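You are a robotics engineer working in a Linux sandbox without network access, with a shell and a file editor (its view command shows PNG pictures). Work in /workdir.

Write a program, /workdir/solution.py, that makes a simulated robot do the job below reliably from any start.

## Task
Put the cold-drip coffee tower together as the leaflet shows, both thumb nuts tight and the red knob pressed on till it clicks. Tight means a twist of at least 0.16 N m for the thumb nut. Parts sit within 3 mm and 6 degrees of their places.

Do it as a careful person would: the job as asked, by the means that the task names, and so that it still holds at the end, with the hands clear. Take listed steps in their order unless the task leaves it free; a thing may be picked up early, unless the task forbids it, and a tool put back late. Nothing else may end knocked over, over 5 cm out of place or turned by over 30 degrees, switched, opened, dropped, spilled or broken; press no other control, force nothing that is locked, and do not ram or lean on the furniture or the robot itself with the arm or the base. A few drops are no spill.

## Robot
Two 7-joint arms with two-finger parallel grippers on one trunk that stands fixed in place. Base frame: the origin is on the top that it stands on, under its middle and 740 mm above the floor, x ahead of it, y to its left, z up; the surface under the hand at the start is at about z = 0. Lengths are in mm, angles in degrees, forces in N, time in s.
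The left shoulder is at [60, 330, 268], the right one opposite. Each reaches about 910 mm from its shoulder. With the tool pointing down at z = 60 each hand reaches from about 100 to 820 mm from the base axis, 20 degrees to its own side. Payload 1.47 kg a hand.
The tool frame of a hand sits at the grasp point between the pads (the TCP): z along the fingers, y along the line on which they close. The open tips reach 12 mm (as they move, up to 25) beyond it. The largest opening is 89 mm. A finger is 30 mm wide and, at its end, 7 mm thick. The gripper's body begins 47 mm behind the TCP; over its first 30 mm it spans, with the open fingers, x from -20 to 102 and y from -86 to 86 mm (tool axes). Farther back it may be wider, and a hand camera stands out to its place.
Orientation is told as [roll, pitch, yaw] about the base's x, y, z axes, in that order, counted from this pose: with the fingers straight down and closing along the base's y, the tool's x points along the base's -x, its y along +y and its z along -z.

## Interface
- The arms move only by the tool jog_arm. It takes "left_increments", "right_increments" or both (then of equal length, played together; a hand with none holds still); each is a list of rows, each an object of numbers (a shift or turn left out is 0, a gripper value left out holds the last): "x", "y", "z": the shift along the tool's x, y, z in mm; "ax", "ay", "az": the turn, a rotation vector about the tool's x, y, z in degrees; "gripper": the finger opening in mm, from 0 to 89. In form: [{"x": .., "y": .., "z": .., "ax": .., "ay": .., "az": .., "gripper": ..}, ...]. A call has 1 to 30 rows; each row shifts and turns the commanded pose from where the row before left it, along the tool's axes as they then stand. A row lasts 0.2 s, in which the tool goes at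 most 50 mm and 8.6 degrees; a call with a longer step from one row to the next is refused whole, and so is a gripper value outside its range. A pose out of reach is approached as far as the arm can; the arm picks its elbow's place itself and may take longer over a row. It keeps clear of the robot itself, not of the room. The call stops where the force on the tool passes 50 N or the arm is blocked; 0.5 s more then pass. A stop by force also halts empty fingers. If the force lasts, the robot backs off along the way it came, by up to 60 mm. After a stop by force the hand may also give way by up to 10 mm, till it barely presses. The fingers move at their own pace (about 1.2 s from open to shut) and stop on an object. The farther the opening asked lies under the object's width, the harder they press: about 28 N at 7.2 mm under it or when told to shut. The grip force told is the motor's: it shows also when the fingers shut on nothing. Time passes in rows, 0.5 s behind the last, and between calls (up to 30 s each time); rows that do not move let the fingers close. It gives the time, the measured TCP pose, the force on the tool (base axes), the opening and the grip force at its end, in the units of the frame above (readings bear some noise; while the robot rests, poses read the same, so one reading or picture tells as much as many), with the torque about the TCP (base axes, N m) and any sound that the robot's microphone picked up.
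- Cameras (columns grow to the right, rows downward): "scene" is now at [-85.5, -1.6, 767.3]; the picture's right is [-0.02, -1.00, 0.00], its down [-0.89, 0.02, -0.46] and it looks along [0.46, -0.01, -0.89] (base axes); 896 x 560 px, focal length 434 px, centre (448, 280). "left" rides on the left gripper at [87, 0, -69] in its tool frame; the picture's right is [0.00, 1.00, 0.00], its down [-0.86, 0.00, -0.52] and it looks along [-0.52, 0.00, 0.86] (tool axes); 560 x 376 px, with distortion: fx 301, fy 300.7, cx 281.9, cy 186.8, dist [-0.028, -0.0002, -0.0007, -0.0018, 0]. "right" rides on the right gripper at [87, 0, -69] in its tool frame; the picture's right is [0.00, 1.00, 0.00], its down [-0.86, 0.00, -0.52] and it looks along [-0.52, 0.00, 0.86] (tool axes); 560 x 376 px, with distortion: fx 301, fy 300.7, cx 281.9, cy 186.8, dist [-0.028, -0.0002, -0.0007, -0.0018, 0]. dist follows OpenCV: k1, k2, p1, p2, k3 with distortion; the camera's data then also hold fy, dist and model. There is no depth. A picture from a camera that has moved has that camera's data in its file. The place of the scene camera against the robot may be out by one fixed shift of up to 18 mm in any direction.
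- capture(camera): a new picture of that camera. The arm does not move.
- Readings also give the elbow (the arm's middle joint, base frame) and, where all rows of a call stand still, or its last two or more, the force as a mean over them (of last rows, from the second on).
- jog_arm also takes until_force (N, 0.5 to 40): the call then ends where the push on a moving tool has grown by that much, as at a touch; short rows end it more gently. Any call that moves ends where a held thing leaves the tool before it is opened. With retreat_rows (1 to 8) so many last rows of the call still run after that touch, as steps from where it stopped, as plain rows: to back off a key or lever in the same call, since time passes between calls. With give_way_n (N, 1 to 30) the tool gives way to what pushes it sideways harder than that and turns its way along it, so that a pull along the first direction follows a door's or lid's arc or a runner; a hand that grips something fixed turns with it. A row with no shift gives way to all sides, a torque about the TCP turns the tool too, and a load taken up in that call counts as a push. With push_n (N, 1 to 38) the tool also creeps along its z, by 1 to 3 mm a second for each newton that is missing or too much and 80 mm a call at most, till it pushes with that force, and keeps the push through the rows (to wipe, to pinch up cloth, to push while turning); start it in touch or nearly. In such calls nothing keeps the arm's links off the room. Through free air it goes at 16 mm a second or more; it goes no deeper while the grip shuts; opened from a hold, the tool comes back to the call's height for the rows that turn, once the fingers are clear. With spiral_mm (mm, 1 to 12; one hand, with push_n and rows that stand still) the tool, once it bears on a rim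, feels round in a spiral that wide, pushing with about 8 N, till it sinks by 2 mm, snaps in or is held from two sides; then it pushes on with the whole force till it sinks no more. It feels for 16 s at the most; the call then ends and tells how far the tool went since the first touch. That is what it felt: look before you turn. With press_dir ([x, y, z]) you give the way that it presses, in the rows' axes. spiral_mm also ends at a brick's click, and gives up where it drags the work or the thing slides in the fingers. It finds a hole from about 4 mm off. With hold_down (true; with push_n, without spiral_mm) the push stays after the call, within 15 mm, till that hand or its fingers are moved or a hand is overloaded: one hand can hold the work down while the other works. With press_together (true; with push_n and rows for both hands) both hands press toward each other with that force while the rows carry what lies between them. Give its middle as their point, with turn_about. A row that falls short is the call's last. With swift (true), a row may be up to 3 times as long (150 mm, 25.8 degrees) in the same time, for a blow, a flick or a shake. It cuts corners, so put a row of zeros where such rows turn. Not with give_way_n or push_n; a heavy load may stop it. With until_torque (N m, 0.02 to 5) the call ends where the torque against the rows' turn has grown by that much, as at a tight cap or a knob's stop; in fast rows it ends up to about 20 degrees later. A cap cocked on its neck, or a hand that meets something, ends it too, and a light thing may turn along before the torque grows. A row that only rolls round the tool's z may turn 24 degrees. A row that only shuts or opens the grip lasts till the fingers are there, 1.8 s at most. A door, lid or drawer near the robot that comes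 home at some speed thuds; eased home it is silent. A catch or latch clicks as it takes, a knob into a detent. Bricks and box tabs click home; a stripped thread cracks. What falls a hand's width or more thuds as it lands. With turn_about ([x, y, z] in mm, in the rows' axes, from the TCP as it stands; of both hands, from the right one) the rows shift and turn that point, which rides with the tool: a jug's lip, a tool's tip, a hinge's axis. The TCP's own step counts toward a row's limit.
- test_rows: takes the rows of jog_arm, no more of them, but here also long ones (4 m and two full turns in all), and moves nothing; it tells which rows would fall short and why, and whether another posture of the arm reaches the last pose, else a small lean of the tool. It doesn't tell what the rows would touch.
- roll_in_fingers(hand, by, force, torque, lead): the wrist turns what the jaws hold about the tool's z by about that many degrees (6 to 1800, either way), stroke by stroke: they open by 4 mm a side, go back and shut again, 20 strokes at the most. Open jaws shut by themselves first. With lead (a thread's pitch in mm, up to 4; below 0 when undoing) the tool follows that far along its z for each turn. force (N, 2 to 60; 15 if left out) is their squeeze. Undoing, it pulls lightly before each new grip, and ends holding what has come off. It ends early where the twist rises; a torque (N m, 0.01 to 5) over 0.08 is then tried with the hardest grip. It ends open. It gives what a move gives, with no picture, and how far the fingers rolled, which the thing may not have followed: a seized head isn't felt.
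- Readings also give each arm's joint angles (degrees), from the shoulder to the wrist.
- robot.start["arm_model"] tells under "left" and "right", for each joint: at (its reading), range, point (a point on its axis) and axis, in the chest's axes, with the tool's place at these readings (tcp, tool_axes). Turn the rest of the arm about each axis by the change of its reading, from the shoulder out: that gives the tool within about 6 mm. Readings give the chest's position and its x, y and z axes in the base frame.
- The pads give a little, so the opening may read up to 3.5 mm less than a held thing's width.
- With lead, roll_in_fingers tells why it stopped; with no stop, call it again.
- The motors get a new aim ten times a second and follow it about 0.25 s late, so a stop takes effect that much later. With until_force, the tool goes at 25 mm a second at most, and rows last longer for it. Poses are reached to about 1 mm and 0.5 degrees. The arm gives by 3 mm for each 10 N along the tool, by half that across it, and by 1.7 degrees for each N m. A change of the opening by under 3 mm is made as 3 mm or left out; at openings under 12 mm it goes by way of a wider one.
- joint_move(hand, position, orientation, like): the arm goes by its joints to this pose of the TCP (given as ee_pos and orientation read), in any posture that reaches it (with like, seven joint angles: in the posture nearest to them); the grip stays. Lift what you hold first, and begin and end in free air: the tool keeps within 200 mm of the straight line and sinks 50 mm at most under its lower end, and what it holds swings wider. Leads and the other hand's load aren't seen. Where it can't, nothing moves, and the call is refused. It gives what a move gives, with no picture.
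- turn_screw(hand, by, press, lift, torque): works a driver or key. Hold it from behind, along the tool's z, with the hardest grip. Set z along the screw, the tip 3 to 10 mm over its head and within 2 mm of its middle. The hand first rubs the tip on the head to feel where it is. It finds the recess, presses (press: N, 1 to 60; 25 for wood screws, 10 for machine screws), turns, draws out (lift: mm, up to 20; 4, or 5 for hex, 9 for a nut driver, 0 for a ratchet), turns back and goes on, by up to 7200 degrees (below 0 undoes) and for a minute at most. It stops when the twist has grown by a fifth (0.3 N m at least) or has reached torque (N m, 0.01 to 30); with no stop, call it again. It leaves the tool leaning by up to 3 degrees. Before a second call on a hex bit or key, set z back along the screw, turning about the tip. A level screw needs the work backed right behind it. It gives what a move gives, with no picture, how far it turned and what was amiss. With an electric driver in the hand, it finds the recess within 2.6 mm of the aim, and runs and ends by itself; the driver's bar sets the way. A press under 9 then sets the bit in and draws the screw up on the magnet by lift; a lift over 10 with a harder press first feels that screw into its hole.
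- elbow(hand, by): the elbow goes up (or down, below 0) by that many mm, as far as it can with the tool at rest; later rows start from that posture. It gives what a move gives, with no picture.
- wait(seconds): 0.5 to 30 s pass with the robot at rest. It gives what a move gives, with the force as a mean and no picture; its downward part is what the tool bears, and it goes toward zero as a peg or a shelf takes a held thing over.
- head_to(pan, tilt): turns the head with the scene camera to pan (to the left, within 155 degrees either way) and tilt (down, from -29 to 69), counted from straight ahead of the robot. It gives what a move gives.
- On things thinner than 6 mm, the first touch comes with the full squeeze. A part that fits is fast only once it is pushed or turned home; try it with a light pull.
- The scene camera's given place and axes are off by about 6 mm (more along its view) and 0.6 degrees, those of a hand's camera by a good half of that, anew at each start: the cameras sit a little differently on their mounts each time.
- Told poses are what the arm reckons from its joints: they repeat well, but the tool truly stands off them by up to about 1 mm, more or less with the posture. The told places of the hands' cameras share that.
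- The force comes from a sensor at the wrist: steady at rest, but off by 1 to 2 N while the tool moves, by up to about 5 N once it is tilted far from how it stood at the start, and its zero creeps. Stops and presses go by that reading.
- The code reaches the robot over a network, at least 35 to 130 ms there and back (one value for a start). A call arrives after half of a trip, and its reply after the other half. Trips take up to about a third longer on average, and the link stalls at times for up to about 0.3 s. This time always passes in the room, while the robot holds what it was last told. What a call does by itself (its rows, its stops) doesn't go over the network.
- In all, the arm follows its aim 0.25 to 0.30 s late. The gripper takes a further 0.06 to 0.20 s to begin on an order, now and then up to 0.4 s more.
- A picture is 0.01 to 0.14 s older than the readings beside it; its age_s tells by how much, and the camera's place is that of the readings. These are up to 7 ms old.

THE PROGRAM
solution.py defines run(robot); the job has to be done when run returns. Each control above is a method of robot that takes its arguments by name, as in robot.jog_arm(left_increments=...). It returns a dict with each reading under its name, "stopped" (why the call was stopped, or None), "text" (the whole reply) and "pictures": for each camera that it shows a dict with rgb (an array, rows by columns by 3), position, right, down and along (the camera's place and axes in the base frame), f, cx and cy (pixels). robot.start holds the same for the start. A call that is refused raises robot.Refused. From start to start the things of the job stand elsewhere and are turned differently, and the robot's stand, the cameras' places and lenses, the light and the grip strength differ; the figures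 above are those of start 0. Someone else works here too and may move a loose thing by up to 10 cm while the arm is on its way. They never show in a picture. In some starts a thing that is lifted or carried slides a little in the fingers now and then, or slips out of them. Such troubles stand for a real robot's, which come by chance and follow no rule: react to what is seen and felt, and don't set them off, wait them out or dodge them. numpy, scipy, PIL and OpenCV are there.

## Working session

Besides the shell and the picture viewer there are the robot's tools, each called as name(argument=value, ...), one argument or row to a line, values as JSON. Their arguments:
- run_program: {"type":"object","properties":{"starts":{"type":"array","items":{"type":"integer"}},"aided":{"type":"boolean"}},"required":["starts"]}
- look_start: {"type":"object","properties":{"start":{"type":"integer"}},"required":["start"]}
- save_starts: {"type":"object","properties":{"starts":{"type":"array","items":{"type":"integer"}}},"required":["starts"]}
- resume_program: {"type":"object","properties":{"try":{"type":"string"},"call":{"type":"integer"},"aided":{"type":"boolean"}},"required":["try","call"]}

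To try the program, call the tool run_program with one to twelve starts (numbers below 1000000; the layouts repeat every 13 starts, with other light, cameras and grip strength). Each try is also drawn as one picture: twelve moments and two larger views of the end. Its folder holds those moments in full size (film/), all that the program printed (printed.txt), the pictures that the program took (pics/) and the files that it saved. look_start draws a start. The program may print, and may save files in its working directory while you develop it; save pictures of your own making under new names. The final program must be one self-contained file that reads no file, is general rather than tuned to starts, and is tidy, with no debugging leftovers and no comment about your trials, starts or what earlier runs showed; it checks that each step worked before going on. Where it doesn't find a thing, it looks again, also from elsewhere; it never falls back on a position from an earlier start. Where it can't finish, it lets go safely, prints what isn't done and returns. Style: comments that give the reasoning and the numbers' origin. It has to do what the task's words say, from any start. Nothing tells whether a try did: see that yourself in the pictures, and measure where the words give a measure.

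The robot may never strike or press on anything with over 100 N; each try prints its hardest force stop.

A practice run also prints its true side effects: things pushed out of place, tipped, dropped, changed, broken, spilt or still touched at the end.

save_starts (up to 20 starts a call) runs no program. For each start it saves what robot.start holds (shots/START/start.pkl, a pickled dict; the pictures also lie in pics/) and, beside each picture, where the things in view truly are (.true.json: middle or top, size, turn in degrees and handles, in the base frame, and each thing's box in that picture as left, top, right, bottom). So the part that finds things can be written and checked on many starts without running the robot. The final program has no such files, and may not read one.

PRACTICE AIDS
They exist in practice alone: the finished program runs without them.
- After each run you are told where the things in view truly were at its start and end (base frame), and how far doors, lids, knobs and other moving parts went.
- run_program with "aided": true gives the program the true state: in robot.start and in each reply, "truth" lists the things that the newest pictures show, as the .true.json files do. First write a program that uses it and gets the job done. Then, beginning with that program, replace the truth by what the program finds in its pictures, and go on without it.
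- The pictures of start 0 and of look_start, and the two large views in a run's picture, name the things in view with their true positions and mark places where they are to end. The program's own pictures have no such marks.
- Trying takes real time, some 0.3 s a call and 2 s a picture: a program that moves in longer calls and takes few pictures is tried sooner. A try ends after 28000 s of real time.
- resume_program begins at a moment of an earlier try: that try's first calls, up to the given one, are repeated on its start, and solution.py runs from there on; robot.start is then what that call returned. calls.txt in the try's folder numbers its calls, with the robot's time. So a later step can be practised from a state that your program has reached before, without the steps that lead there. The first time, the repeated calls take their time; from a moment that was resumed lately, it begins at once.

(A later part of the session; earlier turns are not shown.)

```bash
cd /workdir; cat src/75_handle.py src/80_build.py
```

```text
# ---------------------------------------------------------------- taking up and setting down

TOUCH = 4.0  # N; the wrist's reading wanders by 1 to 2 N on the move


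def between_pads(held):
    """A thing in the tool's frame as the shut fingers leave it: centred, with its y on their closing line."""
    axis = unit(held.R[:, 2] * (1, 0, 1))
    side = np.array([0, 1.0 if held.is_round else np.sign(held.R[1, 1]), 0])
    middle = held.middle * (1, 0, 1)
    return held.moved(middle - axis * held.height / 2, np.c_[np.cross(side, axis), side, axis])


class Handler(Planner):
    """Takes parts up, watches them in the fingers, and sets them down."""

    def approach(self, thing, grasp):
        """Brings the open hand over a part and has a close look at it and its neighbours."""
        arm = grasp.arm
        self.travel(arm, *self.way_to(thing, grasp)[-1])
        arm.grip(grasp.opening)
        view = self.look(arm)
        views = [view, self.overview()]
        for other in self.loose + [self.base]:
            if other.kind != "leaflet" and self.is_gone(other, views):
                raise Trouble(f"the {other.kind} is no longer where it was")
        # A part that doesn't stand has just been seen from all round, which one view can't better.
        if thing.stands:
            found, = fit([off_by(thing, 8, 4)], [view], self.things(thing), reaches=(12, 9, 6, 3, 2, 2))
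            note("hover", found, thing.p, thing.yaw)
            if found < 0.35:
                raise Trouble(f"the {thing.kind} doesn't show where it was expected")
        for other in self.loose:
            if other is not thing and other.kind != "leaflet" and length(other.p - thing.p) < other.radius + 130:
                self.refine(other, [view])

    def lift_out(self, arm, top):
        """Lifts a part that is cocked in the tower; where it catches, levels it a little and goes on."""
        for _ in range(6):
            if not arm.move([(flat(arm.aim[0]) + top * UP, arm.aim[1])], step=3, touch=7):
                return
            part = arm.held.carried_by(*arm.pose)
            swing = turn(turn_vector(righting(part.R[:, 2])) * min(1, 5 / max(part.lean, 1)))
            arm.move([(part.middle + swing @ (arm.aim[0] - part.middle), swing @ arm.aim[1])])
        raise Trouble(f"the {arm.held.kind} is caught in the tower")

    def pick(self, thing, grasp):
        arm = grasp.arm
        self.approach(thing, grasp)
        if not thing.is_round and thing.stands:
            grasp = grasp._replace(camera=grasp.camera + wrap(thing.yaw - grasp.camera, 180))
        way = self.way_to(thing, grasp)
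        arm.go(way[-1:])
        try:
            # A touch in the last 3 mm is a fingertip on what the part lies on.
            if arm.move(way[-2::-1], step=5, touch=TOUCH) and length(arm.pose[0] - way[0][0]) > 3:
                raise Trouble(f"the hand met something on its way to the {thing.kind}")
            # 10 mm under the width gives the full 28 N.
            arm.grip(grasp.width - 10)
            if abs(arm.opening - grasp.width + 0.5) > 2.5:
                raise Trouble(f"the fingers didn't close on the {thing.kind}")
            part = between_pads(thing.seen_from(*arm.pose)).carried_by(*arm.pose)
            spread = (3, 1, 0.4, 0.3, 0.3) if thing.stands else (3, 1, 3, 1, 5)
            found, = fit([(part, spread + (0 if part.is_round else 1,))], [self.look(arm)], self.things(thing), reaches=(8, 6, 3, 2, 2))
            arm.held, arm.grasp = part.seen_from(*arm.pose), grasp
            note("held", found, arm.held.p, upright_tilt(arm.held), arm.opening)
            self.loose.remove(thing)
            if self.is_on_tower(thing):
                self.lift_out(arm, way[-1][0][2])
            else:
                arm.move(way[1:], step=15)
        except Trouble:
            if arm.held:
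                self.fallen[thing.kind] = arm.let_go(grasp.opening)
            arm.grip(grasp.opening)
            arm.move([pose for pose in way[1:] if pose[0][2] > arm.aim[0][2]], step=15)
            raise

    def pose_for(self, arm, goal, camera):
        """The tool's pose that stands the held part upright on the goal, the camera near that bearing."""
        R = righting(arm.pose[1] @ arm.held.R[:, 2]) @ arm.pose[1]
        swing = wrap(camera - camera_side(R))
        if not arm.held.is_round:
            swing += wrap(goal.yaw - bearing(R @ arm.held.R[:, 0]) - swing, 180)
        R = turn_z(swing) @ R
        return goal.p - R @ arm.held.p, R

    def find_in_hand(self, arm, view):
        """Looks how the part lies in the fingers now. One picture hardly tells a slide down
        from a shift away, so a slide is believed only if it fits clearly better."""
        known = arm.held.carried_by(*arm.pose)
        yaw = 0 if known.is_round else 1
        # The part's y is the closing line, along which the fingers hold it fast.
        guesses = [(0, (1.2, 0.7, 0.3, 0.3, 0.3, yaw), (4, 3, 2, 2), 0.12),
                   (3, (1, 0.5, 1.5, 0.3, 0.3, yaw), (4, 3, 2, 2), 0.0),
                   (6.5, (1, 0.5, 1.5, 0.3, 0.3, yaw), (4, 3, 2, 2), 0.0),
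                   (0, (4, 0.5, 4, 0.4, 3, yaw), (14, 10, 6, 4, 3, 2, 2), -0.04)]
        fits = []
        for slid, spread, reaches, credit in guesses:
            part = known.moved(known.p - slid * UP)
            fits.append((fit([(part, spread)], [view], self.things(), reaches=reaches)[0] + credit, part))
        found, part = max(fits, key=first)
        note("in hand", np.array([f for f, _ in fits]), (part.p - known.p) @ known.R, turn_vector(known.R.T @ part.R))
        if found > 0.4:
            arm.held = part.seen_from(*arm.pose)

    def sink(self, arm, z, force):
        """Lowers the tool toward a height till the held part bears, and gives how far it is still over that."""
        touched = arm.shift(min(z - 7 - arm.pose[0][2], -4) * UP, step=1.5, touch=force)
        note("down", touched, arm.pose[0][2] - z, arm.pose[0], arm.reading("force"))
        return arm.pose[0][2] - z

    def put_down(self, arm, seat=None):
        """Stands the held part on the table, or the valve in its holder."""
        kind, righted = arm.held.kind, arm.held.carried_by(*arm.pose).is_toppled
        spot, grasp = self.plan_rest(arm, seat)
        note("rest", spot, grasp[2:], grasp.score, upright_tilt(arm.held))
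        self.travel(arm, *way_out(kind, *rest_pose(arm.held, spot, grasp))[-1])
        view = self.look(arm)
        self.find_in_hand(arm, view)
        if spot[2]:
            holder = next(t for t in self.loose if t.kind == "holder")
            fit([off_by(holder, 3, 2)], [view], self.things(holder) + [arm.held.carried_by(*arm.pose)])
            spot = holder.world(SOCKET)
        if abs(upright_tilt(arm.held) - grasp.tilt) < 5:
            grasp = grasp._replace(tilt=upright_tilt(arm.held))
        way = way_out(kind, *rest_pose(arm.held, spot, grasp))
        try:
            arm.move(way[:0:-1], step=5, touch=TOUCH)
            left = self.sink(arm, way[0][0][2], TOUCH)
            if left > 10 and spot[2]:
                arm.press(7, spiral_mm=5)
                left = self.sink(arm, way[0][0][2], TOUCH)
            if left > 12:
                raise Trouble(f"something is in the way of the {kind}")
            part = arm.let_go(grasp.opening)
            note("put down", part.p, part.lean)
            if righted or part.lean > 5:
                self.fallen[kind] = part
            else:
                self.loose.append(Thing(kind, flat(part.p) + spot[2] * UP, part.yaw))
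        finally:
            if not arm.held:
                arm.grip(grasp.opening)
            arm.move([pose for pose in way[1:] if pose[0][2] > arm.aim[0][2]], step=15)

    def fetch(self, step):
        """Takes the next part up. Gives the arm if the part can go into the tower in that grip;
        else the part, or one that was in its way, has been set down in the open."""
        seat = self.seat_of(step)
        choice = [t for t in self.loose if t.kind == step.kind]
        if not choice:
            raise Trouble(f"the {step.kind} is nowhere to be seen")
        thing = min(choice, key=lambda t: length(t.p - seat.p))
        other = self.in_the_way(thing)
        plan = None if other else self.plan(thing, seat)
        if plan is None:
            other = other or self.blocker(thing)
            if other:
                thing, seat = other, None
            plan = self.plan(thing, seat) or self.plan(thing, seat, least=0.0)
        self.wanted = thing
        if plan is None:
            raise Trouble(f"no hand can get at the {thing.kind}")
        grasp, direct = plan
        self.tried[thing.kind, grasp.arm, grasp.tilt] += 1
        note("plan", thing.kind, grasp.arm.side, grasp[2:], grasp.score, direct)
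        self.pick(thing, grasp)
        if direct:
            return grasp.arm
        self.put_down(grasp.arm, seat)
        return None


# ---------------------------------------------------------------- building

NUT_DOWN = 206.0  # mm; the foot of a nut that bears on the beech shelf
STROKE = 138.0  # degrees that the wrist turns to either side of its middle


class Builder(Handler):
    """Sets held parts into the tower, tightens the nuts and presses the knob on."""

    def find_tower(self, view, but=()):
        """Looks where the base is. If that view shows too little of it, the scene camera is asked."""
        base, others = self.base.moved(self.base.p), self.things(self.base) + list(but)
        found, = fit([(base, (3, 3, 0.3, 0.1, 0.1, 1))], [view], others, reaches=(6, 4, 3, 2, 2))
        note("tower", found, base.p, base.yaw)
        if found > 0.3:
            self.move_tower(base)
        elif fit([(base, (3, 3, 0.3, 0.1, 0.1, 1))], [self.overview()], others, reaches=(3, 2, 2))[0] < 0.3:
            raise Trouble("the tower doesn't show where it was")

    def measure(self, step, arm, close=True):
        """Looks where the tower and the held part are, in one and the same
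        picture, so that the errors of arm and camera fall out."""
        view = self.look(arm)
        self.find_in_hand(arm, view)
        part = arm.held.carried_by(*arm.pose)
        self.find_tower(view, [part])
        onto = next(t for t in self.tower if t.kind == step.onto)
        if onto is not self.base and close:
            before = onto.p
            spread = (1.5, 1.5, 0.2, 0.1, 0.1, 0 if onto.is_round else 0.3)
            seen, = fit([(onto, spread)], [view], self.things(onto) + [part], reaches=(7, 5, 3, 2, 2))
            note("onto", seen, onto.p - before)
            if seen < 0.25 and onto is self.tower[-1]:
                raise Trouble(f"the {onto.kind} has been knocked out of place")

    def line_up(self, arm, goal, above):
        """Brings the held part's foot to `above` mm over the goal, within half a millimetre.

        The motors take no step under 1 mm or half a degree, so the hand backs off
        by more than that and comes again, which lands anew to about 0.25 mm."""
        for attempt in range(6):
            part = arm.held.carried_by(*arm.pose)
            miss = goal.p + above * UP - part.p
            twist = 0.0 if part.is_round else wrap(goal.yaw - part.yaw, 180)
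            if length(miss[:2]) + POST_X * abs(np.radians(twist)) / 2 < 0.4 + 0.05 * attempt and abs(miss[2]) < 1.5:
                break
            gain = 1.0 if attempt == 0 else 0.6
            p, R = arm.aim[0] + gain * miss, turn_z(gain * twist) @ arm.aim[1]
            arm.move([(p + (2.5, 2.5, 4), turn_z(0 if part.is_round else 1.5) @ R), (p, R)], rest=2)
        note("  line", attempt, miss, twist)

    def aim_at_seat(self, step, arm, camera, above, aside=0.0):
        """Measures anew and lines the held part up over its seat, `aside` mm toward the camera."""
        self.measure(step, arm)
        goal = self.seat_of(step)
        goal.p += aside * heading(camera)
        p, R = self.pose_for(arm, goal, camera)
        arm.move([(p + above * UP, R)], rest=2)
        self.line_up(arm, goal, above)

    def lower(self, step, arm, force):
        """Lowers the held part till it bears with that force, and gives how far it is still over its seat."""
        return self.sink(arm, step.seat - (arm.pose[1] @ arm.held.p)[2], force)

    def insert(self, step, arm, camera):
        """Lowers the held part into its seat. Where it stands on a rim, the hand gives way
        to the chamfers, then feels round for the hole, then lifts it and looks again."""
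        # A shelf rubs on both posts, and its chamfers have to shove the arm aside.
        force, above, before = 7 if arm.held.is_round else 12, step.entry + 4, np.inf
        for attempt in range(4):
            self.aim_at_seat(step, arm, camera, above)
            left = self.lower(step, arm, force)
            # Giving way lets the wrist turn too, which would jam a shelf on its posts.
            if left > 2 and arm.held.is_round:
                arm.press(10, rows=20, give_way_n=1)
                left = self.lower(step, arm, force)
            if left > 2:
                self.find_in_hand(arm, self.look(arm))
                left = self.lower(step, arm, force)
            if left > max(2, min(8, step.entry - 3)):
                arm.press(7, spiral_mm=3 + attempt)
                left = self.lower(step, arm, force)
            # Well inside, or no deeper on the third try: it may be home and have slid in the fingers.
            if left < 2 or left < 8 and (left < step.entry - 8 or attempt > 1 and abs(left - before) < 1):
                return
            above, before = min(left + 6, step.entry + 4), left
            arm.shift(7 * UP)
        raise Trouble(f"the {step.kind} doesn't go into its seat")

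    def slip_on(self, step, arm, camera):
        """Lowers the knob over its pin. A push on its rim would tip it in the fingers, so it is
        lifted and tried a little nearer or farther, which is what the camera judges least well."""
        for aside in (0, 1.2, -1.2, 0, 2.4, -2.4):
            self.aim_at_seat(step, arm, camera, step.entry + 4, aside)
            left = self.lower(step, arm, 5)
            if abs(left) < 2.5:
                return
            arm.shift((step.entry + 10 - left) * UP, step=10)
        raise Trouble("the knob doesn't go over its pin")

    def sits_right(self, part, step):
        """Whether a part is down in its seat and upright, within the 3 mm and 6 degrees that
        are asked. The seat then holds it sideways better than the camera can tell."""
        off = part.p - self.seat_of(step).p
        # A nut may be anywhere down its thread, which also sets it straight.
        lowest, lean = (NUT_DOWN - step.seat, 15) if step.kind == "nut" else (0, 4.5)
        return length(off[:2]) < 4.5 and lowest - 3 < off[2] < 2.4 and part.lean < lean

    def place(self, step, arm):
        """Brings the held part into the tower, lets go, and looks whether it sits right."""
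        seat = self.seat_of(step)
        grasp = self.side_for_seat(seat, arm.grasp)
        note("place", grasp[2:], grasp.score)
        if not np.isfinite(grasp.score):
            raise Trouble(f"the hand has no room to bring the {step.kind} in")
        high = self.over_tower(seat)
        p, R = self.pose_for(arm, seat, grasp.camera)
        self.travel(arm, p + high * UP, R)
        self.measure(step, arm, close=False)
        p, R = self.pose_for(arm, self.seat_of(step), grasp.camera)
        arm.go([(p + high * UP, R)])
        try:
            # A touch on the way down is left to the insertion, which lifts and looks again.
            arm.move([(p + (step.entry + 10) * UP, R)], step=5, touch=TOUCH)
            (self.slip_on if step.kind == "knob" else self.insert)(step, arm, grasp.camera)
            part = arm.let_go(grasp.opening)
            part.p[2] = seat.p[2]
            self.tower.append(part)
            # From 30 mm higher the part is in the middle of the picture.
            arm.shift(30 * UP, step=15)
            view = self.look(arm)
        finally:
            if not arm.held:
                arm.grip(grasp.opening)
            arm.move([(flat(arm.aim[0]) + (p[2] + high + 10) * UP, arm.aim[1])], step=15)
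        self.find_tower(view)
        found, = fit([(part, (1.5, 1.5, 1, 1, 1, 0 if part.is_round else 1))], [view], self.things(part), reaches=(5, 3, 2, 2))
        note("check", found, self.base.local(part.p), part.lean)
        if found < 0.35 or not self.sits_right(part, step):
            raise Trouble(f"the {step.kind} doesn't seem to sit right")

    def arms_for(self, spot):
        """The arm that is out already first, else the one that reaches the spot with more ease."""
        return sorted(self.arms, key=lambda arm: (arm.is_parked, abs(length(flat(spot) - arm.shoulder) - 430)))

    def pull_up(self, arm, width):
        """Turns a nut that is down against the shelf, and tells whether the wrist felt 0.18 N m:
        the 0.16 that are asked and the reading's noise. The pads slip at about 0.25 N m,
        so turning on over two more of the nut's twelve corners can't strip the thread."""
        arm.order("wait", seconds=0.5)
        zero = arm.reading("wrist_torque")[2]
        arm.grip(width - 10)
        # Shutting on the corners twists the wrist by itself, and the stop counts from there.
        twist = arm.reading("wrist_torque")[2] - zero
        felt = arm.roll(150, step=5.2, torque=float(np.clip(0.18 - twist, 0.05, 0.4)))
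        note("pull", twist, felt, arm.polar(*arm.pose)[2], arm.reading("force"), arm.reading("wrist_torque")[2] - zero)
        arm.roll(65, step=5)
        note("pulled", arm.reading("force"), arm.reading("wrist_torque")[2] - zero)
        return felt

    def tighten(self, step):
        """Runs a nut down in strokes of the wrist, and pulls it up past the torque that is asked."""
        nut = self.tower[-1]
        # The fingertips stay 5 mm over the shelf, and have the knurl at any height of the nut.
        p = flat(self.seat_of(step).p) + (NUT_DOWN + 5 + tip_reach(step.width)) * UP
        for arm in self.arms_for(p):
            turns = [tool_axes(bearing(p - arm.shoulder) + twist) for twist in np.linspace(STROKE, -STROKE, 12)]
            if self.way_gap(arm, [(p, R) for R in turns], hand_points(step.width + 10), self.tower) > 3:
                break
        else:
            raise Trouble("no hand has room to turn the nut")
        R = turns[0]
        arm.grip(step.width + 10)
        self.travel(arm, p + 30 * UP, R)
        self.find_tower(self.look(arm))
        p[:2] = self.seat_of(step).p[:2]
        arm.go([(p + 30 * UP, R)])
        try:
            arm.go([(p + 4 * UP, R)], step=5, touch=TOUCH)
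            down = False
            # The nut goes down in six turns, or eight strokes.
            for stroke in range(16):
                arm.move([(p + (2, 2, 4), R), (p, R)], rest=2)
                if not down:
                    arm.grip(step.width - 10)
                    if arm.opening < step.width - 3.5:
                        raise Trouble("the nut isn't on its post")
                    # The thread's lead is 1 mm a turn; running free, the nut takes under 0.05 N m.
                    down = arm.roll(2 * STROKE, sink=2 * STROKE / 360, torque=0.1)
                    note("stroke", stroke, down, arm.polar(*arm.pose)[2], arm.pose[0] - p, arm.reading("force"), arm.reading("wrist_torque"))
                elif self.pull_up(arm, step.width):
                    break
                arm.grip(step.width + 10)
                arm.roll(arm.polar(*arm.pose)[2] - STROKE)
            else:
                raise Trouble("the nut doesn't come tight")
        finally:
            arm.grip(step.width + 10)
            arm.shift(30 * UP, step=10)
        view, nut.p = self.look(arm), flat(p) + NUT_DOWN * UP
        found, raised = (fit([(t, (1, 1, 0.5, 0.5, 0.5, 0))], [view], self.things(nut), reaches=(4, 3, 2, 2))[0]
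                         for t in (nut, nut.moved(nut.p + 5 * UP)))
        note("nut", found, raised, self.base.local(nut.p))
        # One that stopped early may be cross-threaded, or was part of the way down already.
        if stroke < 6 and found <= raised:
            raise Trouble("the nut isn't down on the shelf")

    def press_on(self):
        """Presses on the knob with the shut fingers, harder and harder, till it clicks."""
        knob = self.tower[-1]
        top = knob.p + (knob.height + tip_reach(0)) * UP
        for arm, twist in itertools.product(self.arms_for(top), (0, 45, -45, 90, -90)):
            R = tool_axes(bearing(top - arm.shoulder) + twist)
            if self.way_gap(arm, [(top + 5 * UP, R)], hand_points(0), [knob]) > 8:
                break
        else:
            raise Trouble("no hand has room over the knob")
        self.travel(arm, top + 30 * UP, R)
        arm.grip(0)
        try:
            for force in (18, 28, 38, None):
                arm.move([(top + 5 * UP, R)], step=5)
                arm.move([(top - 8 * UP, R)], step=1.5, touch=TOUCH)
                if force:
                    # Under load the arm drifts sideways; giving way spares the tower that.
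                    arm.press(force, rows=12, give_way_n=3)
                else:
                    # Push fits take up to 45 N, more than can be asked for: this ends at the robot's own 50 N.
                    arm.shift(-32 * UP, step=1.2)
                note("press", force, arm.pose[0] - top, arm.reading("force"), self.link.sounds)
                if "snap" in self.link.sounds:
                    return
        finally:
            arm.move([(top + 40 * UP, R)], step=15)
        raise Trouble("the knob doesn't click")
```

```bash
cd /workdir; cat src/90_job.py dev/hook.py dev/lg.sh dev/st.py dev/strip.py; ls runs dev tmp | head -150
```

```text
# ---------------------------------------------------------------- the whole job

class Job(Builder):
    """Follows the leaflet step by step, and takes stock anew whenever something goes wrong."""

    def __init__(self, robot):
        super().__init__(robot)
        self.done = 0  # steps that are finished
        self.at_tower = False  # whether the work in hand may have disturbed the tower

    def round_about(self, spot):
        """Slanting views of a spot from all round, as far as the hands get there."""
        views = []
        for distance, arm in itertools.product((260, 340), self.arms_for(spot)):
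            turns = [tool_axes(bearing(spot - arm.shoulder) + twist, -15) for twist in (-130, -45, 45, 130)]
            arm.grip(89)
            views += self.look_from(arm, [(spot - R @ (arm.camera[0] + distance * arm.camera[1][2]), R) for R in turns])
            if len(views) >= 4:
                break
        return views[:5]

    def examine(self, kind, spot):
        """Looks for a fallen part round a spot, and enters it in the stock if it is there."""
        step = STEPS[min(len(self.tower), len(STEPS)) - 1]
        seats = [self.seat_of(step)] if step.kind == kind and length(flat(spot - self.base.p)) < 150 else []
        for _ in range(2):
            views = self.round_about(spot)
            if len(views) < 2:
                return False
            score, part = locate(kind, views, self.things(), spot, [seat.moved(seat.p) for seat in seats])
            note("located", kind, spot, len(views), score, part.middle, part.lean)
            # Far from the spot it was only at the edge of the views.
            if score < 0.3 or length(part.middle - spot) < 70:
                break
            spot = part.middle
        if score < 0.45:
            return False
        if not part.is_round and part.lean > 90:
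            part = flipped(part)
        if seats and self.sits_right(part, step):
            self.tower.append(part)
        elif part.lean < 6 and part.p[2] < 3:
            self.loose.append(Thing(kind, flat(part.p), bearing(righting(part.R[:, 2]) @ part.R[:, 0])))
        else:
            self.loose.append(part)
        return True

    def find_fallen(self, kind, last):
        """Looks under where a part was last, then wherever on the table its colour shows."""
        if last:
            top = max(t.p[2] + t.height for t in self.tower[1:] or [Thing(kind, (0, 0, 0))])
            near = length(flat(last.middle - self.base.p)) < 110
            if near:
                self.unseen = [Thing("air", self.base.p, solids=[Solid("glass", 0, top + last.height, 40)])]
            found = self.examine(kind, flat(self.base.p) + top * UP if near else flat(last.middle) + 20 * UP)
            self.unseen = []
            if found:
                return True
        views = [view for more in self.rounds() for view in more]
        space = Space(kind, views, self.things(), (-100, -700, -3), (950, 700, 80), 6.0)
        # Off the table and round the arms' white flanges there is nothing to be had.
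        flanges = np.min([thing.distance(space.grid) for thing in self.fixed[1:]], axis=0)
        space.colour[(depth_in(self.table, space.grid) < 0) | (flanges < 35)] = -1
        spots = []
        for part in space.poses(30):
            if all(length(part.middle - spot) > 100 for spot in spots):
                spots.append(part.middle)
        return any(self.examine(kind, spot) for spot in spots[:3])

    def find_base(self):
        """Makes sure of the tower's place; it may have been pushed."""
        for arm in self.arms:
            self.park(arm)
        scene, base = self.overview(), self.base.moved(self.base.p)
        if fit([off_by(base, 3, 1)], [scene], self.things(self.base), reaches=(3, 2, 2))[0] < 0.4:
            base = Map([scene], base.p[:2], 220).best("base", self.fixed)[1]
            base.R = turn_z(self.base.yaw + wrap(base.yaw - self.base.yaw, 180))
            if fit([off_by(base, 8, 4)], [scene], self.fixed)[0] > 0.4:
                self.move_tower(base)

    def take_stock(self, troubles):
        """Frees the hands, and looks again at all that the trouble may have changed."""
        for arm in self.arms:
            if arm.held:
                self.put_down(arm)
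        slipped = [arm.lost for arm in self.arms if arm.lost]
        for arm in self.arms:
            arm.lost = None
        if slipped:
            self.fallen.update({part.kind: part for part in slipped})
            return
        self.find_base()
        top = self.tower[-1]
        is_fast = top is self.base or top.kind == "nut" and self.done == len(self.tower) - 1
        if self.at_tower and not is_fast:
            self.tower.pop()
            if not self.examine(top.kind, top.middle):
                self.fallen[top.kind] = top
            self.done = min(self.done, len(self.tower) - 1)
        # A part that has failed twice may not stand as it seems to.
        if self.wanted in self.loose and (troubles > 1 or not self.wanted.stands):
            self.loose.remove(self.wanted)
            self.fallen[self.wanted.kind] = self.wanted
        known = {thing.kind: thing for thing in self.loose}
        self.survey()
        for kind in self.missing(step.kind for step in STEPS):
            self.fallen.setdefault(kind, known.get(kind))

    def advance(self, step):
        """Does the next thing toward a step, and tells whether the step is finished."""
        self.at_tower = False
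        for kind, last in list(self.fallen.items()):
            self.find_fallen(kind, last)
            del self.fallen[kind]
        if len(self.tower) - 1 == self.done:
            self.link.sounds.clear()
            arm = self.fetch(step)
            if not arm:
                return False
            self.at_tower = True
            self.place(step, arm)
        self.at_tower = True
        if step.kind == "nut":
            self.tighten(step)
        if step.kind == "knob" and "snap" not in self.link.sounds:
            self.press_on()
        return True

    def prepare(self):
        """Gets its bearings, afresh if that fails. Tells whether it has them."""
        for _ in range(3):
            try:
                self.get_bearings()
                return True
            except Trouble as trouble:
                note("TROUBLE", trouble)
                print(f"Looking round: {trouble}.")
        return False

    def build(self):
        """Goes through the steps; it gives up on one after six troubles or twelve grasps."""
        troubles, troubled = collections.Counter(), False
        while self.done < len(STEPS) and troubles[self.done] < 6 and sum(self.tried.values()) < 12:
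            note("STEP", self.done, troubles[self.done])
            try:
                if troubled:
                    self.take_stock(troubles[self.done])
                    troubled = False
                if self.advance(STEPS[self.done]):
                    self.done += 1
                    self.tried.clear()
            except Trouble as trouble:
                note("TROUBLE", trouble, self.link.sounds)
                print(f"At the {STEPS[self.done].kind}: {trouble}.")
                troubles[self.done] += 1
                troubled = True

    def stand_clear(self):
        """Sets down what a hand still holds, if need be right under it, and parks both hands."""
        for arm in sorted(self.arms, key=lambda arm: arm.is_parked):
            with contextlib.suppress(Trouble):
                if arm.held:
                    self.put_down(arm)
            with contextlib.suppress(Trouble):
                if arm.held:
                    arm.shift(-arm.pose[0][2] * UP, step=5, touch=TOUCH)
                    arm.let_go(arm.grasp.width + 12)
                    arm.shift(60 * UP, step=15)
            try:
                self.park(arm)
            except Trouble as trouble:
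                print(f"Not parked: {trouble}.")


def run(robot):
    job = Job(robot)
    if job.prepare():
        job.build()
    job.stand_clear()
    left = [step.kind for step in STEPS[job.done:]]
    print(f"Not done: {', '.join(left)}." if left else "The tower is built, both nuts are tight and the knob has clicked.")


# ======== dev hooks
import sys, pickle, traceback, time, copy, base64
np.set_printoptions(precision=2, suppress=True, linewidth=200)
NAMES={'tower base':'base','glass carafe':'carafe','drip funnel':'funnel','walnut shelf':'walnut','grounds cylinder':'cylinder','stemmed filter':'filter','spreader dish':'dish','beech shelf':'beech','water tank':'tank','drip valve':'valve','tank lid':'lid','thumb nut':'nut','valve knob':'knob','draining holder':'holder','leaflet':'leaflet'}
JOB=[]; LOG=[]; LOOKS=[]; CALLS=[0]; START=[]; RESUME=None
pk=lambda ts:[(t.kind,t.p,t.R) for t in ts]
def save_state(name):
    j=JOB[0]
    pickle.dump(dict(start=START[0],now={k:v for k,v in j.link.now.items() if k not in('pictures','truth')},calls=CALLS[0],loose=pk(j.loose),tower=pk(j.tower),done=j.done,fallen={k:v and pk([v])[0] for k,v in j.fallen.items()},scene=j.scene_mount,table=j.table,room=j.room,
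        arms=[dict(mount=a.mount,home=a.home,aim=a.aim,lost=pk([a.lost])[0] if a.lost else None,held=pk([a.held])[0] if a.held else None,grasp=a.grasp._replace(arm=None)._asdict() if a.grasp else None) for a in j.arms]),open(f'state_{name}_call{CALLS[0]}.pkl','wb'))
def load_state(s,robot):
    class F: start=s['start']
    j=Job(F); j.link.robot=robot; j.link.now.update(s['now']); T=lambda x:Thing(x[0],x[1],R=x[2]) if x else None
    j.loose,j.tower=[T(x) for x in s['loose']],[T(x) for x in s['tower']]; j.done,j.scene_mount,j.table,j.room=s['done'],s['scene'],s['table'],s['room']
    for a,d in zip(j.arms,s['arms']):
        a.mount,a.aim,a.lost,a.held=d['mount'],d['aim'],T(d['lost']),T(d['held']); a.set_home(d['home'])
        a.grasp=Grasp(**{k:d['grasp'].get(k,0) for k in Grasp._fields})._replace(arm=a) if d['grasp'] else None
    j.fallen={k:T(v) for k,v in s.get('fallen',{}).items()}; j.fallen.update({a.lost.kind:a.lost for a in j.arms if a.lost})
    for a in j.arms: a.lost=None
    CALLS[0]=s['calls']; START[:]=[s['start']]
    return j
def note(*a):
    j=JOB[0]
    if a[0]=='STEP': save_state('%02d'%a[1]+('t%d'%a[2] if a[2] else ''))
    LOG[0].write('%.0f #%d '%(j.link.now['t'],len(LOOKS)-1)+' '.join(('%.2f'%x if isinstance(x,float) else str(np.array(x,float)) if isinstance(x,tuple) else str(x)) for x in a).replace('\n',' | ')+'\n'); LOG[0].flush()
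_call=Link.__call__
def _logged(self,control,**kw):
    r=_call(self,control,**kw); CALLS[0]+=1
    LOG[1].write('%s %s -> %s\n'%(control,{k:(len(v) if k.endswith('increments') else v) for k,v in kw.items()},r.get('text','').replace('\n',' | ')[:2000]))
    if control=='capture':
        j=JOB[0]; c=kw['camera']; pic=dict(r['pictures'][c]); name='look_%03d'%len(LOOKS); LOOKS.append(name)
        cv2.imwrite(name+'.png',pic.pop('rgb')[:,:,::-1])
        arm=[a for a in j.arms if a.side==c]
        pickle.dump(dict(pic=pic,camera=c,state={k:v for k,v in self.now.items() if k not in('pictures','truth')},truth=r.get('truth'),loose=pk(j.loose),tower=pk(j.tower),scene=j.scene_mount.copy(),
            mount=arm[0].mount.copy() if arm else None,cam=arm[0].camera if arm else None,held=pk([arm[0].held])[0] if arm and arm[0].held else None),open(name+'.pkl','wb'))
    return r
Link.__call__=_logged
_init=Job.__init__
def _i(self,robot):
    JOB.append(self); s=dict(robot.start); s.pop('truth',None)
    s['pictures']={c:{k:v for k,v in p.items() if k!='rgb'} for c,p in s['pictures'].items()}; START.append(s)
    _init(self,robot)
Job.__init__=_i
_run=run
def main(robot):
    if RESUME: j=load_state(pickle.loads(base64.b64decode(RESUME)),robot); j.build(); j.stand_clear(); print('done',j.done)
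    else: _run(robot)
def run(robot):
    LOG.extend([open('log.txt','w'),open('wire.txt','w')]); t0=time.process_time()
    try: main(robot)
    except Exception:
        LOG[0].write(traceback.format_exc()); print(traceback.format_exc()[-300:])
    note('END cpu',time.process_time()-t0)
    for f in LOG: f.close()
#!/bin/sh
# lg.sh RUN [FROM [TO]]: the log without the bulk
grep -v -E '^[0-9]+ #[0-9]+ (found|refined|  pose|  line|stroke|tower|in hand|onto|valve|calibrated|scene) ' /workdir/runs/$1*/log.txt | awk -v a=${2:-0} -v b=${3:-99999} '$1>=a && $1<=b' | tr -s ' ' | cut -c1-${W:-150}
"""load a saved state offline"""
exec(open('/workdir/dev/v.py').read())
_n=note
src=open('/workdir/dev/hook.py').read(); exec(src[:src.index('def note(')])
def state(pattern):
    return load_state(pickle.load(open(sorted(glob.glob('/workdir/runs/'+pattern))[-1],'rb')),None)
"""stdin -> stdout without the practice notes; complains about what is left unused"""
import ast,sys
src=sys.stdin.read(); lines=src.split('\n')
drop={k for n in ast.walk(ast.parse(src)) if isinstance(n,ast.Expr) and isinstance(n.value,ast.Call) and getattr(n.value.func,'id','')=='note' for k in range(n.lineno-1,n.end_lineno)}
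src='\n'.join(l for k,l in enumerate(lines) if k not in drop)
for a,b in [('        touched = arm.shift(','        arm.shift('),('            before = onto.p\n',''),
            ('found, = fit([(self.base, np.zeros(6))]','fit([(self.base, np.zeros(6))]'),
            ('found, = fit([(part, spread + (0 if part.is_round else 1,))], [self.look(arm)]','fit([(part, spread + (0 if part.is_round else 1,))], [self.look(arm)]')]:
    if a not in src: print('strip: no',a,file=sys.stderr)
    src=src.replace(a,b)
tree=ast.parse(src)
for f in ast.walk(tree):
    if isinstance(f,ast.FunctionDef):
        names=[n for n in ast.walk(f) if isinstance(n,ast.Name)]
        for v in ({n.id for n in names if isinstance(n.ctx,ast.Store)}|{a.arg for a in f.args.args})-{n.id for n in names if isinstance(n.ctx,ast.Load)}-{'_','self'}:
            print('unused',f.name,v,file=sys.stderr)
used={n.id for n in ast.walk(tree) if isinstance(n,ast.Name) and isinstance(n.ctx,ast.Load)}|{n.attr for n in ast.walk(tree) if isinstance(n,ast.Attribute) and isinstance(n.ctx,ast.Load)}
for f in ast.walk(tree):
    if isinstance(f,(ast.FunctionDef,ast.ClassDef)) and f.name not in used and not f.name.startswith('__') and f.name!='run': print('never called',f.name,file=sys.stderr)
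    if isinstance(f,ast.Attribute) and isinstance(f.ctx,ast.Store) and f.attr not in used: print('never read',f.attr,file=sys.stderr)
sys.stdout.write(src)
dev:
base.py
colstat.py
ends.py
hook.py
lg.sh
maps.py
show.py
st.py
strip.py
t_cal.py
t_dims.py
t_held.py
t_loc.py
t_locs.py
t_nut.py
t_onto.py
t_parts.py
t_pin.py
t_plan.py
t_search.py
t_sl2.py
t_slides.py
times.py
v.py
viz.py
wire.py
x_drop.py
x_ins.py
x_self.py

runs:
002_start1
003_start8
004_start8
006_start1
006_start8
007_start1
008_start13
008_start16
008_start17
008_start18
008_start20
008_start23
009_start13
009_start16
009_start26
010_start13
011_start16
011_start18
011_start22
011_start26
012_start130
012_start133
012_start136
012_start140
013_start3
014_start9
015_start130
015_start131
015_start135
015_start139
016_start130
017_start143
017_start145
017_start146
017_start148
018_start156
018_start158
018_start161
018_start165
019_start169
019_start171
019_start174
019_start178
020_start196
020_start199
020_start201
020_start202
020_start205
020_start206

tmp:
50_job_old.py
a.png
a.py
b.png
carafe.png
dish.png
e1.py
e2.py
e3.py
e4.py
ed.py
exp.py
l1.txt
l2.txt
o1
o2
p1.txt
p2.txt
plans.py
sheet0.png
sheet1.png
sheet2.png
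sheet3.png
src_015
src_020
t1.py
t2.py
t3.py
tank.png
walnut.png
x.py
```

```bash
cd /workdir; cat dev/t_nut.py | head -60; cat dev/wire.py; cat dev/v.py; grep -n "odds\|\.even\|\.tint" dev/*.py | cut -c1-140
```

```text
"""aiming error of the nut: seated tool position against several estimates of the post"""
exec(open('/workdir/dev/v.py').read())
cases=[]
for run in sorted(glob.glob('/workdir/runs/0[12][0-9]*')):
    run=run.split('/')[-1]
    if run<'015' or not os.path.exists(f'/workdir/runs/{run}/log.txt'): continue
    on=None
    for i,what,kind,l in events(run):
        if what=='place': on=dict(run=run,i=i,tilt=float(l.split('[')[1].split()[0]),downs=[]) if kind=='nut' else None
        if on and what=='down': on['downs'].append((float(l.split()[4]),np.array(l.split('[')[1].split(']')[0].split(),float)))
        if on and what=='check': on['check']=float(l.split()[3]); cases.append(on); on=None
        if what=='TROUBLE': on=None
def moved_tower(o):
    base=o.tower[0]; b=base.moved(base.p); fit([(b,(3,3,.3,.1,.1,1))],[o.view],o.tower[1:]+o.loose+[o.held],reaches=(6,4,3,2,2))
    riders=[p.seen_from(base.p,base.R) for p in o.tower]
    for p,r in zip(o.tower,riders): m=r.carried_by(flat(b.p),turn_z(b.yaw)); p.p,p.R=m.p,m.R
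for c in cases:
    os_=[look(c['run'],c['i']+k) for k in (1,2)]; o=os_[1]; p,R=o.pose
    fit([(o.held,(1.2,.7,.3,.3,.3,0))],[o.view],o.tower,reaches=(4,3,2,2))
    H=o.held.p-p; end=c['downs'][-1][1]+H; cam=heading(camera_side(R)); side=np.cross(UP,cam)
    out=''
    for o in os_:
        moved_tower(o); base=o.tower[0]; x=POST_X*np.sign(base.local(end)[0]); q=base.world((x,0,0))
        beech=next(t for t in o.tower if t.kind=='beech')
        tip=Thing('tip',q,solids=[Solid('brass',206,216.3,2.93)])
        s,=fit([(tip,(1.5,1.5,.05,0,0,0))],[o.view],o.tower[1:]+[o.held],reaches=(5,3,2,2))
        b=beech.moved(beech.p); s2,=fit([(b,(1.5,1.5,1,.1,.1,.5))],[o.view],[t for t in o.tower if t is not beech]+[o.held],reaches=(7,5,3,2,2))
        h=b.world((POST_X*np.sign(b.local(end)[0]),0,0))
        out+=' | base %5.2f %5.2f tip %5.2f %5.2f beech %5.2f %5.2f dz %5.2f'%((end-q)@cam,(end-q)@side,(end-tip.p)@cam,(end-tip.p)@side,(end-h)@cam,(end-h)@side,b.p[2]-196)
    print(c['run'][-3:],'%3d %3d %5.2f %5.2f c%.2f'%(c['i'],c['tilt'],c['downs'][0][0],c['downs'][-1][0],c['check']),out)
import sys,re
run,pat=sys.argv[1:3]
for l in open(f'/workdir/runs/{run}/wire.txt'):
    if re.search(pat,l):
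        head,_,t=l.strip().partition(' -> '); side='left' if 'left' in head else 'right' if 'right' in head else ''
        keep=[]
        for x in t.split(' | '):
            if re.match(r'(chest|head pan|stops so far|\w+ joints allow|\w+_elbow|\w+_joint angles|\w+_mean force)',x): continue
            if re.match('(left|right)_',x):
                if side and not x.startswith(side): continue
                x=x.split('_',1)[1]
            keep.append(x)
        print(re.sub(r"'(position|orientation|like)': \[[^]]*\],? ?",'',head)[:90],'->',' | '.join(keep))
import glob,pickle,time,sys
for _f in sorted(glob.glob('/workdir/src/*.py')): exec(compile(open(_f).read(),_f,'exec'))
np.set_printoptions(precision=2,suppress=True,linewidth=170)
NAMES={'tower base':'base','glass carafe':'carafe','drip funnel':'funnel','walnut shelf':'walnut','grounds cylinder':'cylinder','stemmed filter':'filter','spreader dish':'dish','beech shelf':'beech','water tank':'tank','drip valve':'valve','tank lid':'lid','thumb nut':'nut','valve knob':'knob','draining holder':'holder','leaflet':'leaflet'}
def truth_things(tr): return [Thing(NAMES[t['name']],[t['centre'][0],t['centre'][1],t['foot_top_z'][0]],t['yaw']) for t in tr if t['name'] in NAMES]
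def load(run,n): return pickle.load(open(f'/workdir/runs/{run}/cap_{n}.pkl','rb'))
def rpy2R(o): return Rotation.from_euler('xyz',o,degrees=True).as_matrix()@DOWN
def hview(d,h):
    s=d['state']; return View(d['pictures'][h],[fingers(s[h+'_ee_pos'],rpy2R(s[h+'_orientation']),s[h+'_grip_width'])])
def overlay(view,things,S=3,box=None,reach=2):
    im=cv2.resize(view.rgb[:,:,::-1],None,fx=S,fy=S,interpolation=cv2.INTER_CUBIC)
    for t in things:
        pts,n,o,_=model_edges(t,view,[x for x in things if x is not t])
        for p in view.project(t.world(pts)): 
            x,y=((p+.5)*S-.5).round().astype(int); im[y:y+1+(S>3),x:x+1+(S>3)]=(255,0,255)
    if box is not None: im=im[box[1]*S:box[3]*S,box[0]*S:box[2]*S]
    return im

def shape_rows(builders,theta):
    """d(edge offset)/d(theta) for the last fit; builders: kind -> f(theta dict) -> solids"""
    out=[]
    for view,thing,pts,owner,away,own,colours in LAST:
        J=np.zeros((len(pts),len(theta)))
        f=builders.get(thing.kind)
        for j,name in enumerate(theta):
            if name.startswith('bias_'): J[:,j]=colours==name[5:]; continue
            if f is None: continue
            A=f(theta,thing); B=f({**theta,name:theta[name]+1},thing); D=np.zeros_like(pts)
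            for i,(a,b) in enumerate(zip(A,B)):
                m=owner==i
                if not m.any(): continue
                p=pts[m]; n=away[m]; sh=np.clip((p[:,2]-a.z0)/(a.z1-a.z0),0,1)
                d=n*((b.r0-a.r0)*(1-sh)+(b.r1-a.r1)*sh+np.abs(n[:,:2])@(b.half-a.half))[:,None]
                for (x,r),(x2,r2) in zip(a.holes,b.holes):
                    hm=np.abs(np.linalg.norm(p[:,:2]+n[:,:2]*r-a.at-(x,0),axis=1))<.05
                    d[hm]=-n[hm]*(r2-r)+(x2-x,0,0)
                d[:,2]+=(b.z0-a.z0)*(1-sh)+(b.z1-a.z1)*sh; d[:,:2]+=b.at-a.at
                D[m]=d
            J[:,j]=np.einsum('ij,ij->i',own,D)
        out.append(J)
    return np.vstack(out)
def schur(J,cut=1.5):
    rows,e,w,_,spread,total=fit.last
    w=w*np.clip(1-(e/cut)**2,0,1)**2; A=rows*spread/1.5; J=J/1.5; e=e/1.5
    pr=np.divide(total,spread,out=np.zeros_like(total),where=spread>0)
    H=np.linalg.inv(A.T@(A*w[:,None])+np.eye(len(spread))); C=J.T@(A*w[:,None])
    return J.T@(J*w[:,None])-C@H@C.T, J.T@(w*e)-C@H@(A.T@(w*e)-pr)

import re,os
def note(*a): pass
class L: pass
def look(run,i):
    o=L(); d=pickle.load(open(f'/workdir/runs/{run}/look_{i:03d}.pkl','rb')); o.d=d; h=o.side=d['camera']; s=d['state']
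    pic=dict(d['pic'],rgb=np.ascontiguousarray(cv2.imread(f'/workdir/runs/{run}/look_{i:03d}.png')[:,:,::-1]))
    o.tower=[Thing(k,p,R=R) for k,p,R in d['tower']]; o.loose=[Thing(k,p,R=R) for k,p,R in d['loose']]; o.held=None
    if h=='scene': o.view=View(pic); return o
    p,R=o.pose=np.array(s[h+'_ee_pos']),rpy2R(s[h+'_orientation']); r,dn,al=d['cam'][1]@R.T
    o.view=View(dict(pic,position=p+R@d['cam'][0],right=r,down=dn,along=al),[fingers(p,R,s[h+'_grip_width'])]); o.view.correct(d['mount']); o.mount=d['mount']
    if d['held']: k,hp,hR=d['held']; o.held=Thing(k,hp,R=hR).carried_by(p,R)
    return o
def events(run):
    out=[]; kind=None
    for l in open(f'/workdir/runs/{run}/log.txt'):
        m=re.match(r'\d+ #(\d+) (\w+) (\w*)',l)
        if not m: continue
        if m[2]=='plan': kind=m[3]
        out.append((int(m[1]),m[2],kind,l))
    return out
```

```bash
cd /workdir; for r in runs/018* runs/019* runs/020*; do echo $r; awk '/STEP 12/{f=1} f&&/ down /{print $5}' $r/log.txt | tr '\n' ' '; echo; done; grep -h "push_n': 10" runs/020_start199/wire.txt | head -3 | cut -c1-900
```

```text
runs/018_start156

runs/018_start158

runs/018_start161

runs/018_start165

runs/019_start169

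runs/019_start171

runs/019_start174

runs/019_start178
8.69 -6.41 -0.14 [431.22 -1.79 [429.83 8.21 -0.49 -1.92 [427.62 -1.66 [430.47 -2.34 [429.92 -0.19 
runs/020_start196

runs/020_start199
-0.24 
runs/020_start201
-0.05 
runs/020_start202
-0.24 
runs/020_start205

runs/020_start206

jog_arm {'push_n': 10, 'press_dir': [-0.0017453283658983086, 0.0034906460986589448, 0.9999923845803574], 'give_way_n': 1, 'left_increments': 20} -> t: 277.5 | left_ee_pos: [219.1, 86.8, 91.5] | left_orientation: [0.0, 0.6, 140.2] | left_force: [1.6, -0.2, 7.9] | left_mean force: [-0.66, 0.91, 8.01] | left_wrist_torque: [0.08, -0.13, -0.01] | left_grip_width: 44.4 | left_gripper_force: 24.1 | left_joint angles: [53.6, -21.8, 3.7, 163.7, 2.1, 37.5, 15.6] | left_elbow: [21.0, 377.0, 558.9] | right_ee_pos: [207.8, -505.9, 540.0] | right_orientation: [-0.2, -0.1, 130.0] | right_force: [0.1, 0.1, -0.3] | right_mean force: [0.09, 0.03, -0.33] | right_wrist_torque: [-0.02, 0.03, -0.01] | right_grip_width: 88.8 | right_gripper_force: 0.1 | right_joint angles: [-51.0, -30.3, 0.4, 90.0, 0.4, 120.3, -0.4] | right_elbow: [-3.9, -250.1, 546.9] | left joints allow a turn about the tool's z of: [240.0, 
jog_arm {'push_n': 10, 'press_dir': [0.0, 0.0, 1.0000000000000002], 'give_way_n': 1, 'left_increments': 20} -> t: 531.4 | left_ee_pos: [220.1, 86.5, 165.2] | left_orientation: [-0.1, -0.1, 129.9] | left_force: [-0.8, 0.1, 9.6] | left_mean force: [-1.28, 0.63, 5.83] | left_wrist_torque: [0.08, 0.06, 0.01] | left_grip_width: 41.2 | left_gripper_force: 24.1 | left_joint angles: [54.6, -31.7, 2.2, 156.7, 1.2, 55.1, 5.6] | left_elbow: [-4.8, 418.0, 545.0] | right_ee_pos: [208.3, -505.3, 540.0] | right_orientation: [0.0, 0.2, 130.2] | right_force: [0.1, 0.1, -0.4] | right_mean force: [0.01, 0.07, -0.49] | right_wrist_torque: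 [0.0, 0.03, -0.01] | right_grip_width: 69.9 | right_gripper_force: 0.1 | right_joint angles: [-50.9, -30.6, 0.6, 90.3, 0.3, 120.1, -0.5] | right_elbow: [-5.0, -249.0, 547.2] | left joints allow a turn about the tool's z of: [240.0, -220.0] | chest position: [-0.0, 0.0, 268
```

```bash
cd /workdir; for r in 020_start199 020_start201 020_start202 020_start196; do echo $r; python3 dev/wire.py $r "push_n': 10|until_force': (7|5)" | grep -B1 -A1 "push_n" | cut -c1-230 | grep -E "grip_width: 2[0-9]\.|^--" | tail -8; done
```

```text
020_start199
--
020_start201
--
jog_arm {'until_force': 7, 'right_increments': 13} -> t: 703.7 | ee_pos: [331.0, -108.7, 246.4] | orientation: [-0.1, -14.9, -139.9] | force: [0.6, 0.2, -0.4] | wrist_torque: [-0.01, 0.06, -0.02] | grip_width: 23.2 | gripper_force
jog_arm {'until_force': 7, 'right_increments': 6} -> t: 710.3 | ee_pos: [330.3, -109.5, 242.1] | orientation: [-0.2, -15.2, -139.9] | force: [1.7, 1.6, -0.4] | wrist_torque: [0.03, -0.03, 0.0] | grip_width: 23.2 | gripper_force: 2
jog_arm {'until_force': 7, 'right_increments': 12} -> t: 891.1 | ee_pos: [324.7, 1.1, 245.9] | orientation: [0.0, 0.0, -130.0] | force: [-0.2, -0.8, -0.2] | wrist_torque: [0.0, 0.05, 0.0] | grip_width: 24.0 | gripper_force: 26.1 |
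jog_arm {'until_force': 7, 'right_increments': 6} -> t: 897.9 | ee_pos: [324.0, 1.3, 240.8] | orientation: [-0.2, 0.6, -129.9] | force: [2.7, 4.3, -2.7] | wrist_torque: [0.01, -0.03, 0.03] | grip_width: 23.2 | gripper_force: 24.2 
020_start202
--
jog_arm {'until_force': 7, 'left_increments': 12} -> t: 709.2 | ee_pos: [324.4, -8.3, 243.5] | orientation: [-0.2, -0.1, 129.7] | force: [0.3, 0.3, 0.0] | wrist_torque: [-0.06, 0.05, -0.01] | grip_width: 23.2 | gripper_force: 25.4
jog_arm {'until_force': 7, 'left_increments': 8} -> t: 715.9 | ee_pos: [323.5, -8.6, 243.2] | orientation: [-0.1, 0.1, 130.0] | force: [0.9, -1.9, -0.8] | wrist_torque: [-0.1, 0.04, 0.0] | grip_width: 23.2 | gripper_force: 25.3 | 
--
jog_arm {'until_force': 7, 'left_increments': 11} -> t: 732.8 | ee_pos: [322.2, -9.3, 243.3] | orientation: [-0.1, -0.8, 129.9] | force: [0.8, 0.6, -0.2] | wrist_torque: [-0.06, 0.1, 0.0] | grip_width: 23.2 | gripper_force: 25.2 |
jog_arm {'until_force': 7, 'left_increments': 8} -> t: 739.5 | ee_pos: [322.2, -9.0, 242.7] | orientation: [-0.1, -0.4, 129.8] | force: [3.2, -2.7, -1.6] | wrist_torque: [-0.1, 0.07, 0.0] | grip_width: 23.2 | gripper_force: 24.6 |
jog_arm {'until_force': 7, 'right_increments': 13} -> t: 925.8 | ee_pos: [326.0, 108.8, 245.0] | orientation: [-0.2, -0.1, -119.9] | force: [0.1, -0.4, 0.0] | wrist_torque: [-0.05, 0.07, -0.01] | grip_width: 23.6 | gripper_force: 
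jog_arm {'until_force': 7, 'right_increments': 6} -> t: 932.5 | ee_pos: [325.8, 109.0, 240.4] | orientation: [0.1, 0.5, -119.9] | force: [0.5, 0.5, 0.7] | wrist_torque: [-0.06, 0.06, -0.02] | grip_width: 23.2 | gripper_force: 22.8
020_start196
jog_arm {'until_force': 7, 'left_increments': 12} -> t: 808.0 | ee_pos: [341.3, 44.7, 248.0] | orientation: [-0.1, -29.9, 135.0] | force: [0.1, -1.2, 0.4] | wrist_torque: [0.15, -0.02, -0.07] | grip_width: 23.9 | gripper_force: 24
jog_arm {'until_force': 7, 'left_increments': 6} -> t: 814.4 | ee_pos: [344.0, 42.6, 238.8] | orientation: [0.3, -30.7, 134.7] | force: [3.3, -2.5, 15.0] | wrist_torque: [0.29, 0.05, -0.09] | grip_width: 23.1 | gripper_force: 24.3
--
jog_arm {'until_force': 7, 'right_increments': 12} -> t: 1239.7 | ee_pos: [331.4, 55.3, 245.8] | orientation: [0.0, 0.0, -125.0] | force: [1.5, -0.5, 1.0] | wrist_torque: [0.01, 0.26, -0.02] | grip_width: 23.9 | gripper_force: 26.
jog_arm {'until_force': 7, 'right_increments': 9} -> t: 1246.1 | ee_pos: [332.1, 55.2, 243.8] | orientation: [-0.1, 0.2, -125.1] | force: [1.5, -0.5, 0.8] | wrist_torque: [0.02, 0.24, -0.02] | grip_width: 23.5 | gripper_force: 25.
--
jog_arm {'until_force': 7, 'right_increments': 12} -> t: 1277.7 | ee_pos: [330.8, 56.0, 243.7] | orientation: [0.1, -0.3, -124.2] | force: [1.0, -0.6, 1.3] | wrist_torque: [0.03, 0.18, -0.02] | grip_width: 23.5 | gripper_force: 25
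jog_arm {'until_force': 7, 'right_increments': 8} -> t: 1283.9 | ee_pos: [330.3, 55.6, 243.3] | orientation: [0.1, 0.2, -124.2] | force: [1.6, 0.0, 0.7] | wrist_torque: [-0.01, 0.19, -0.02] | grip_width: 23.5 | gripper_force: 25.4
```

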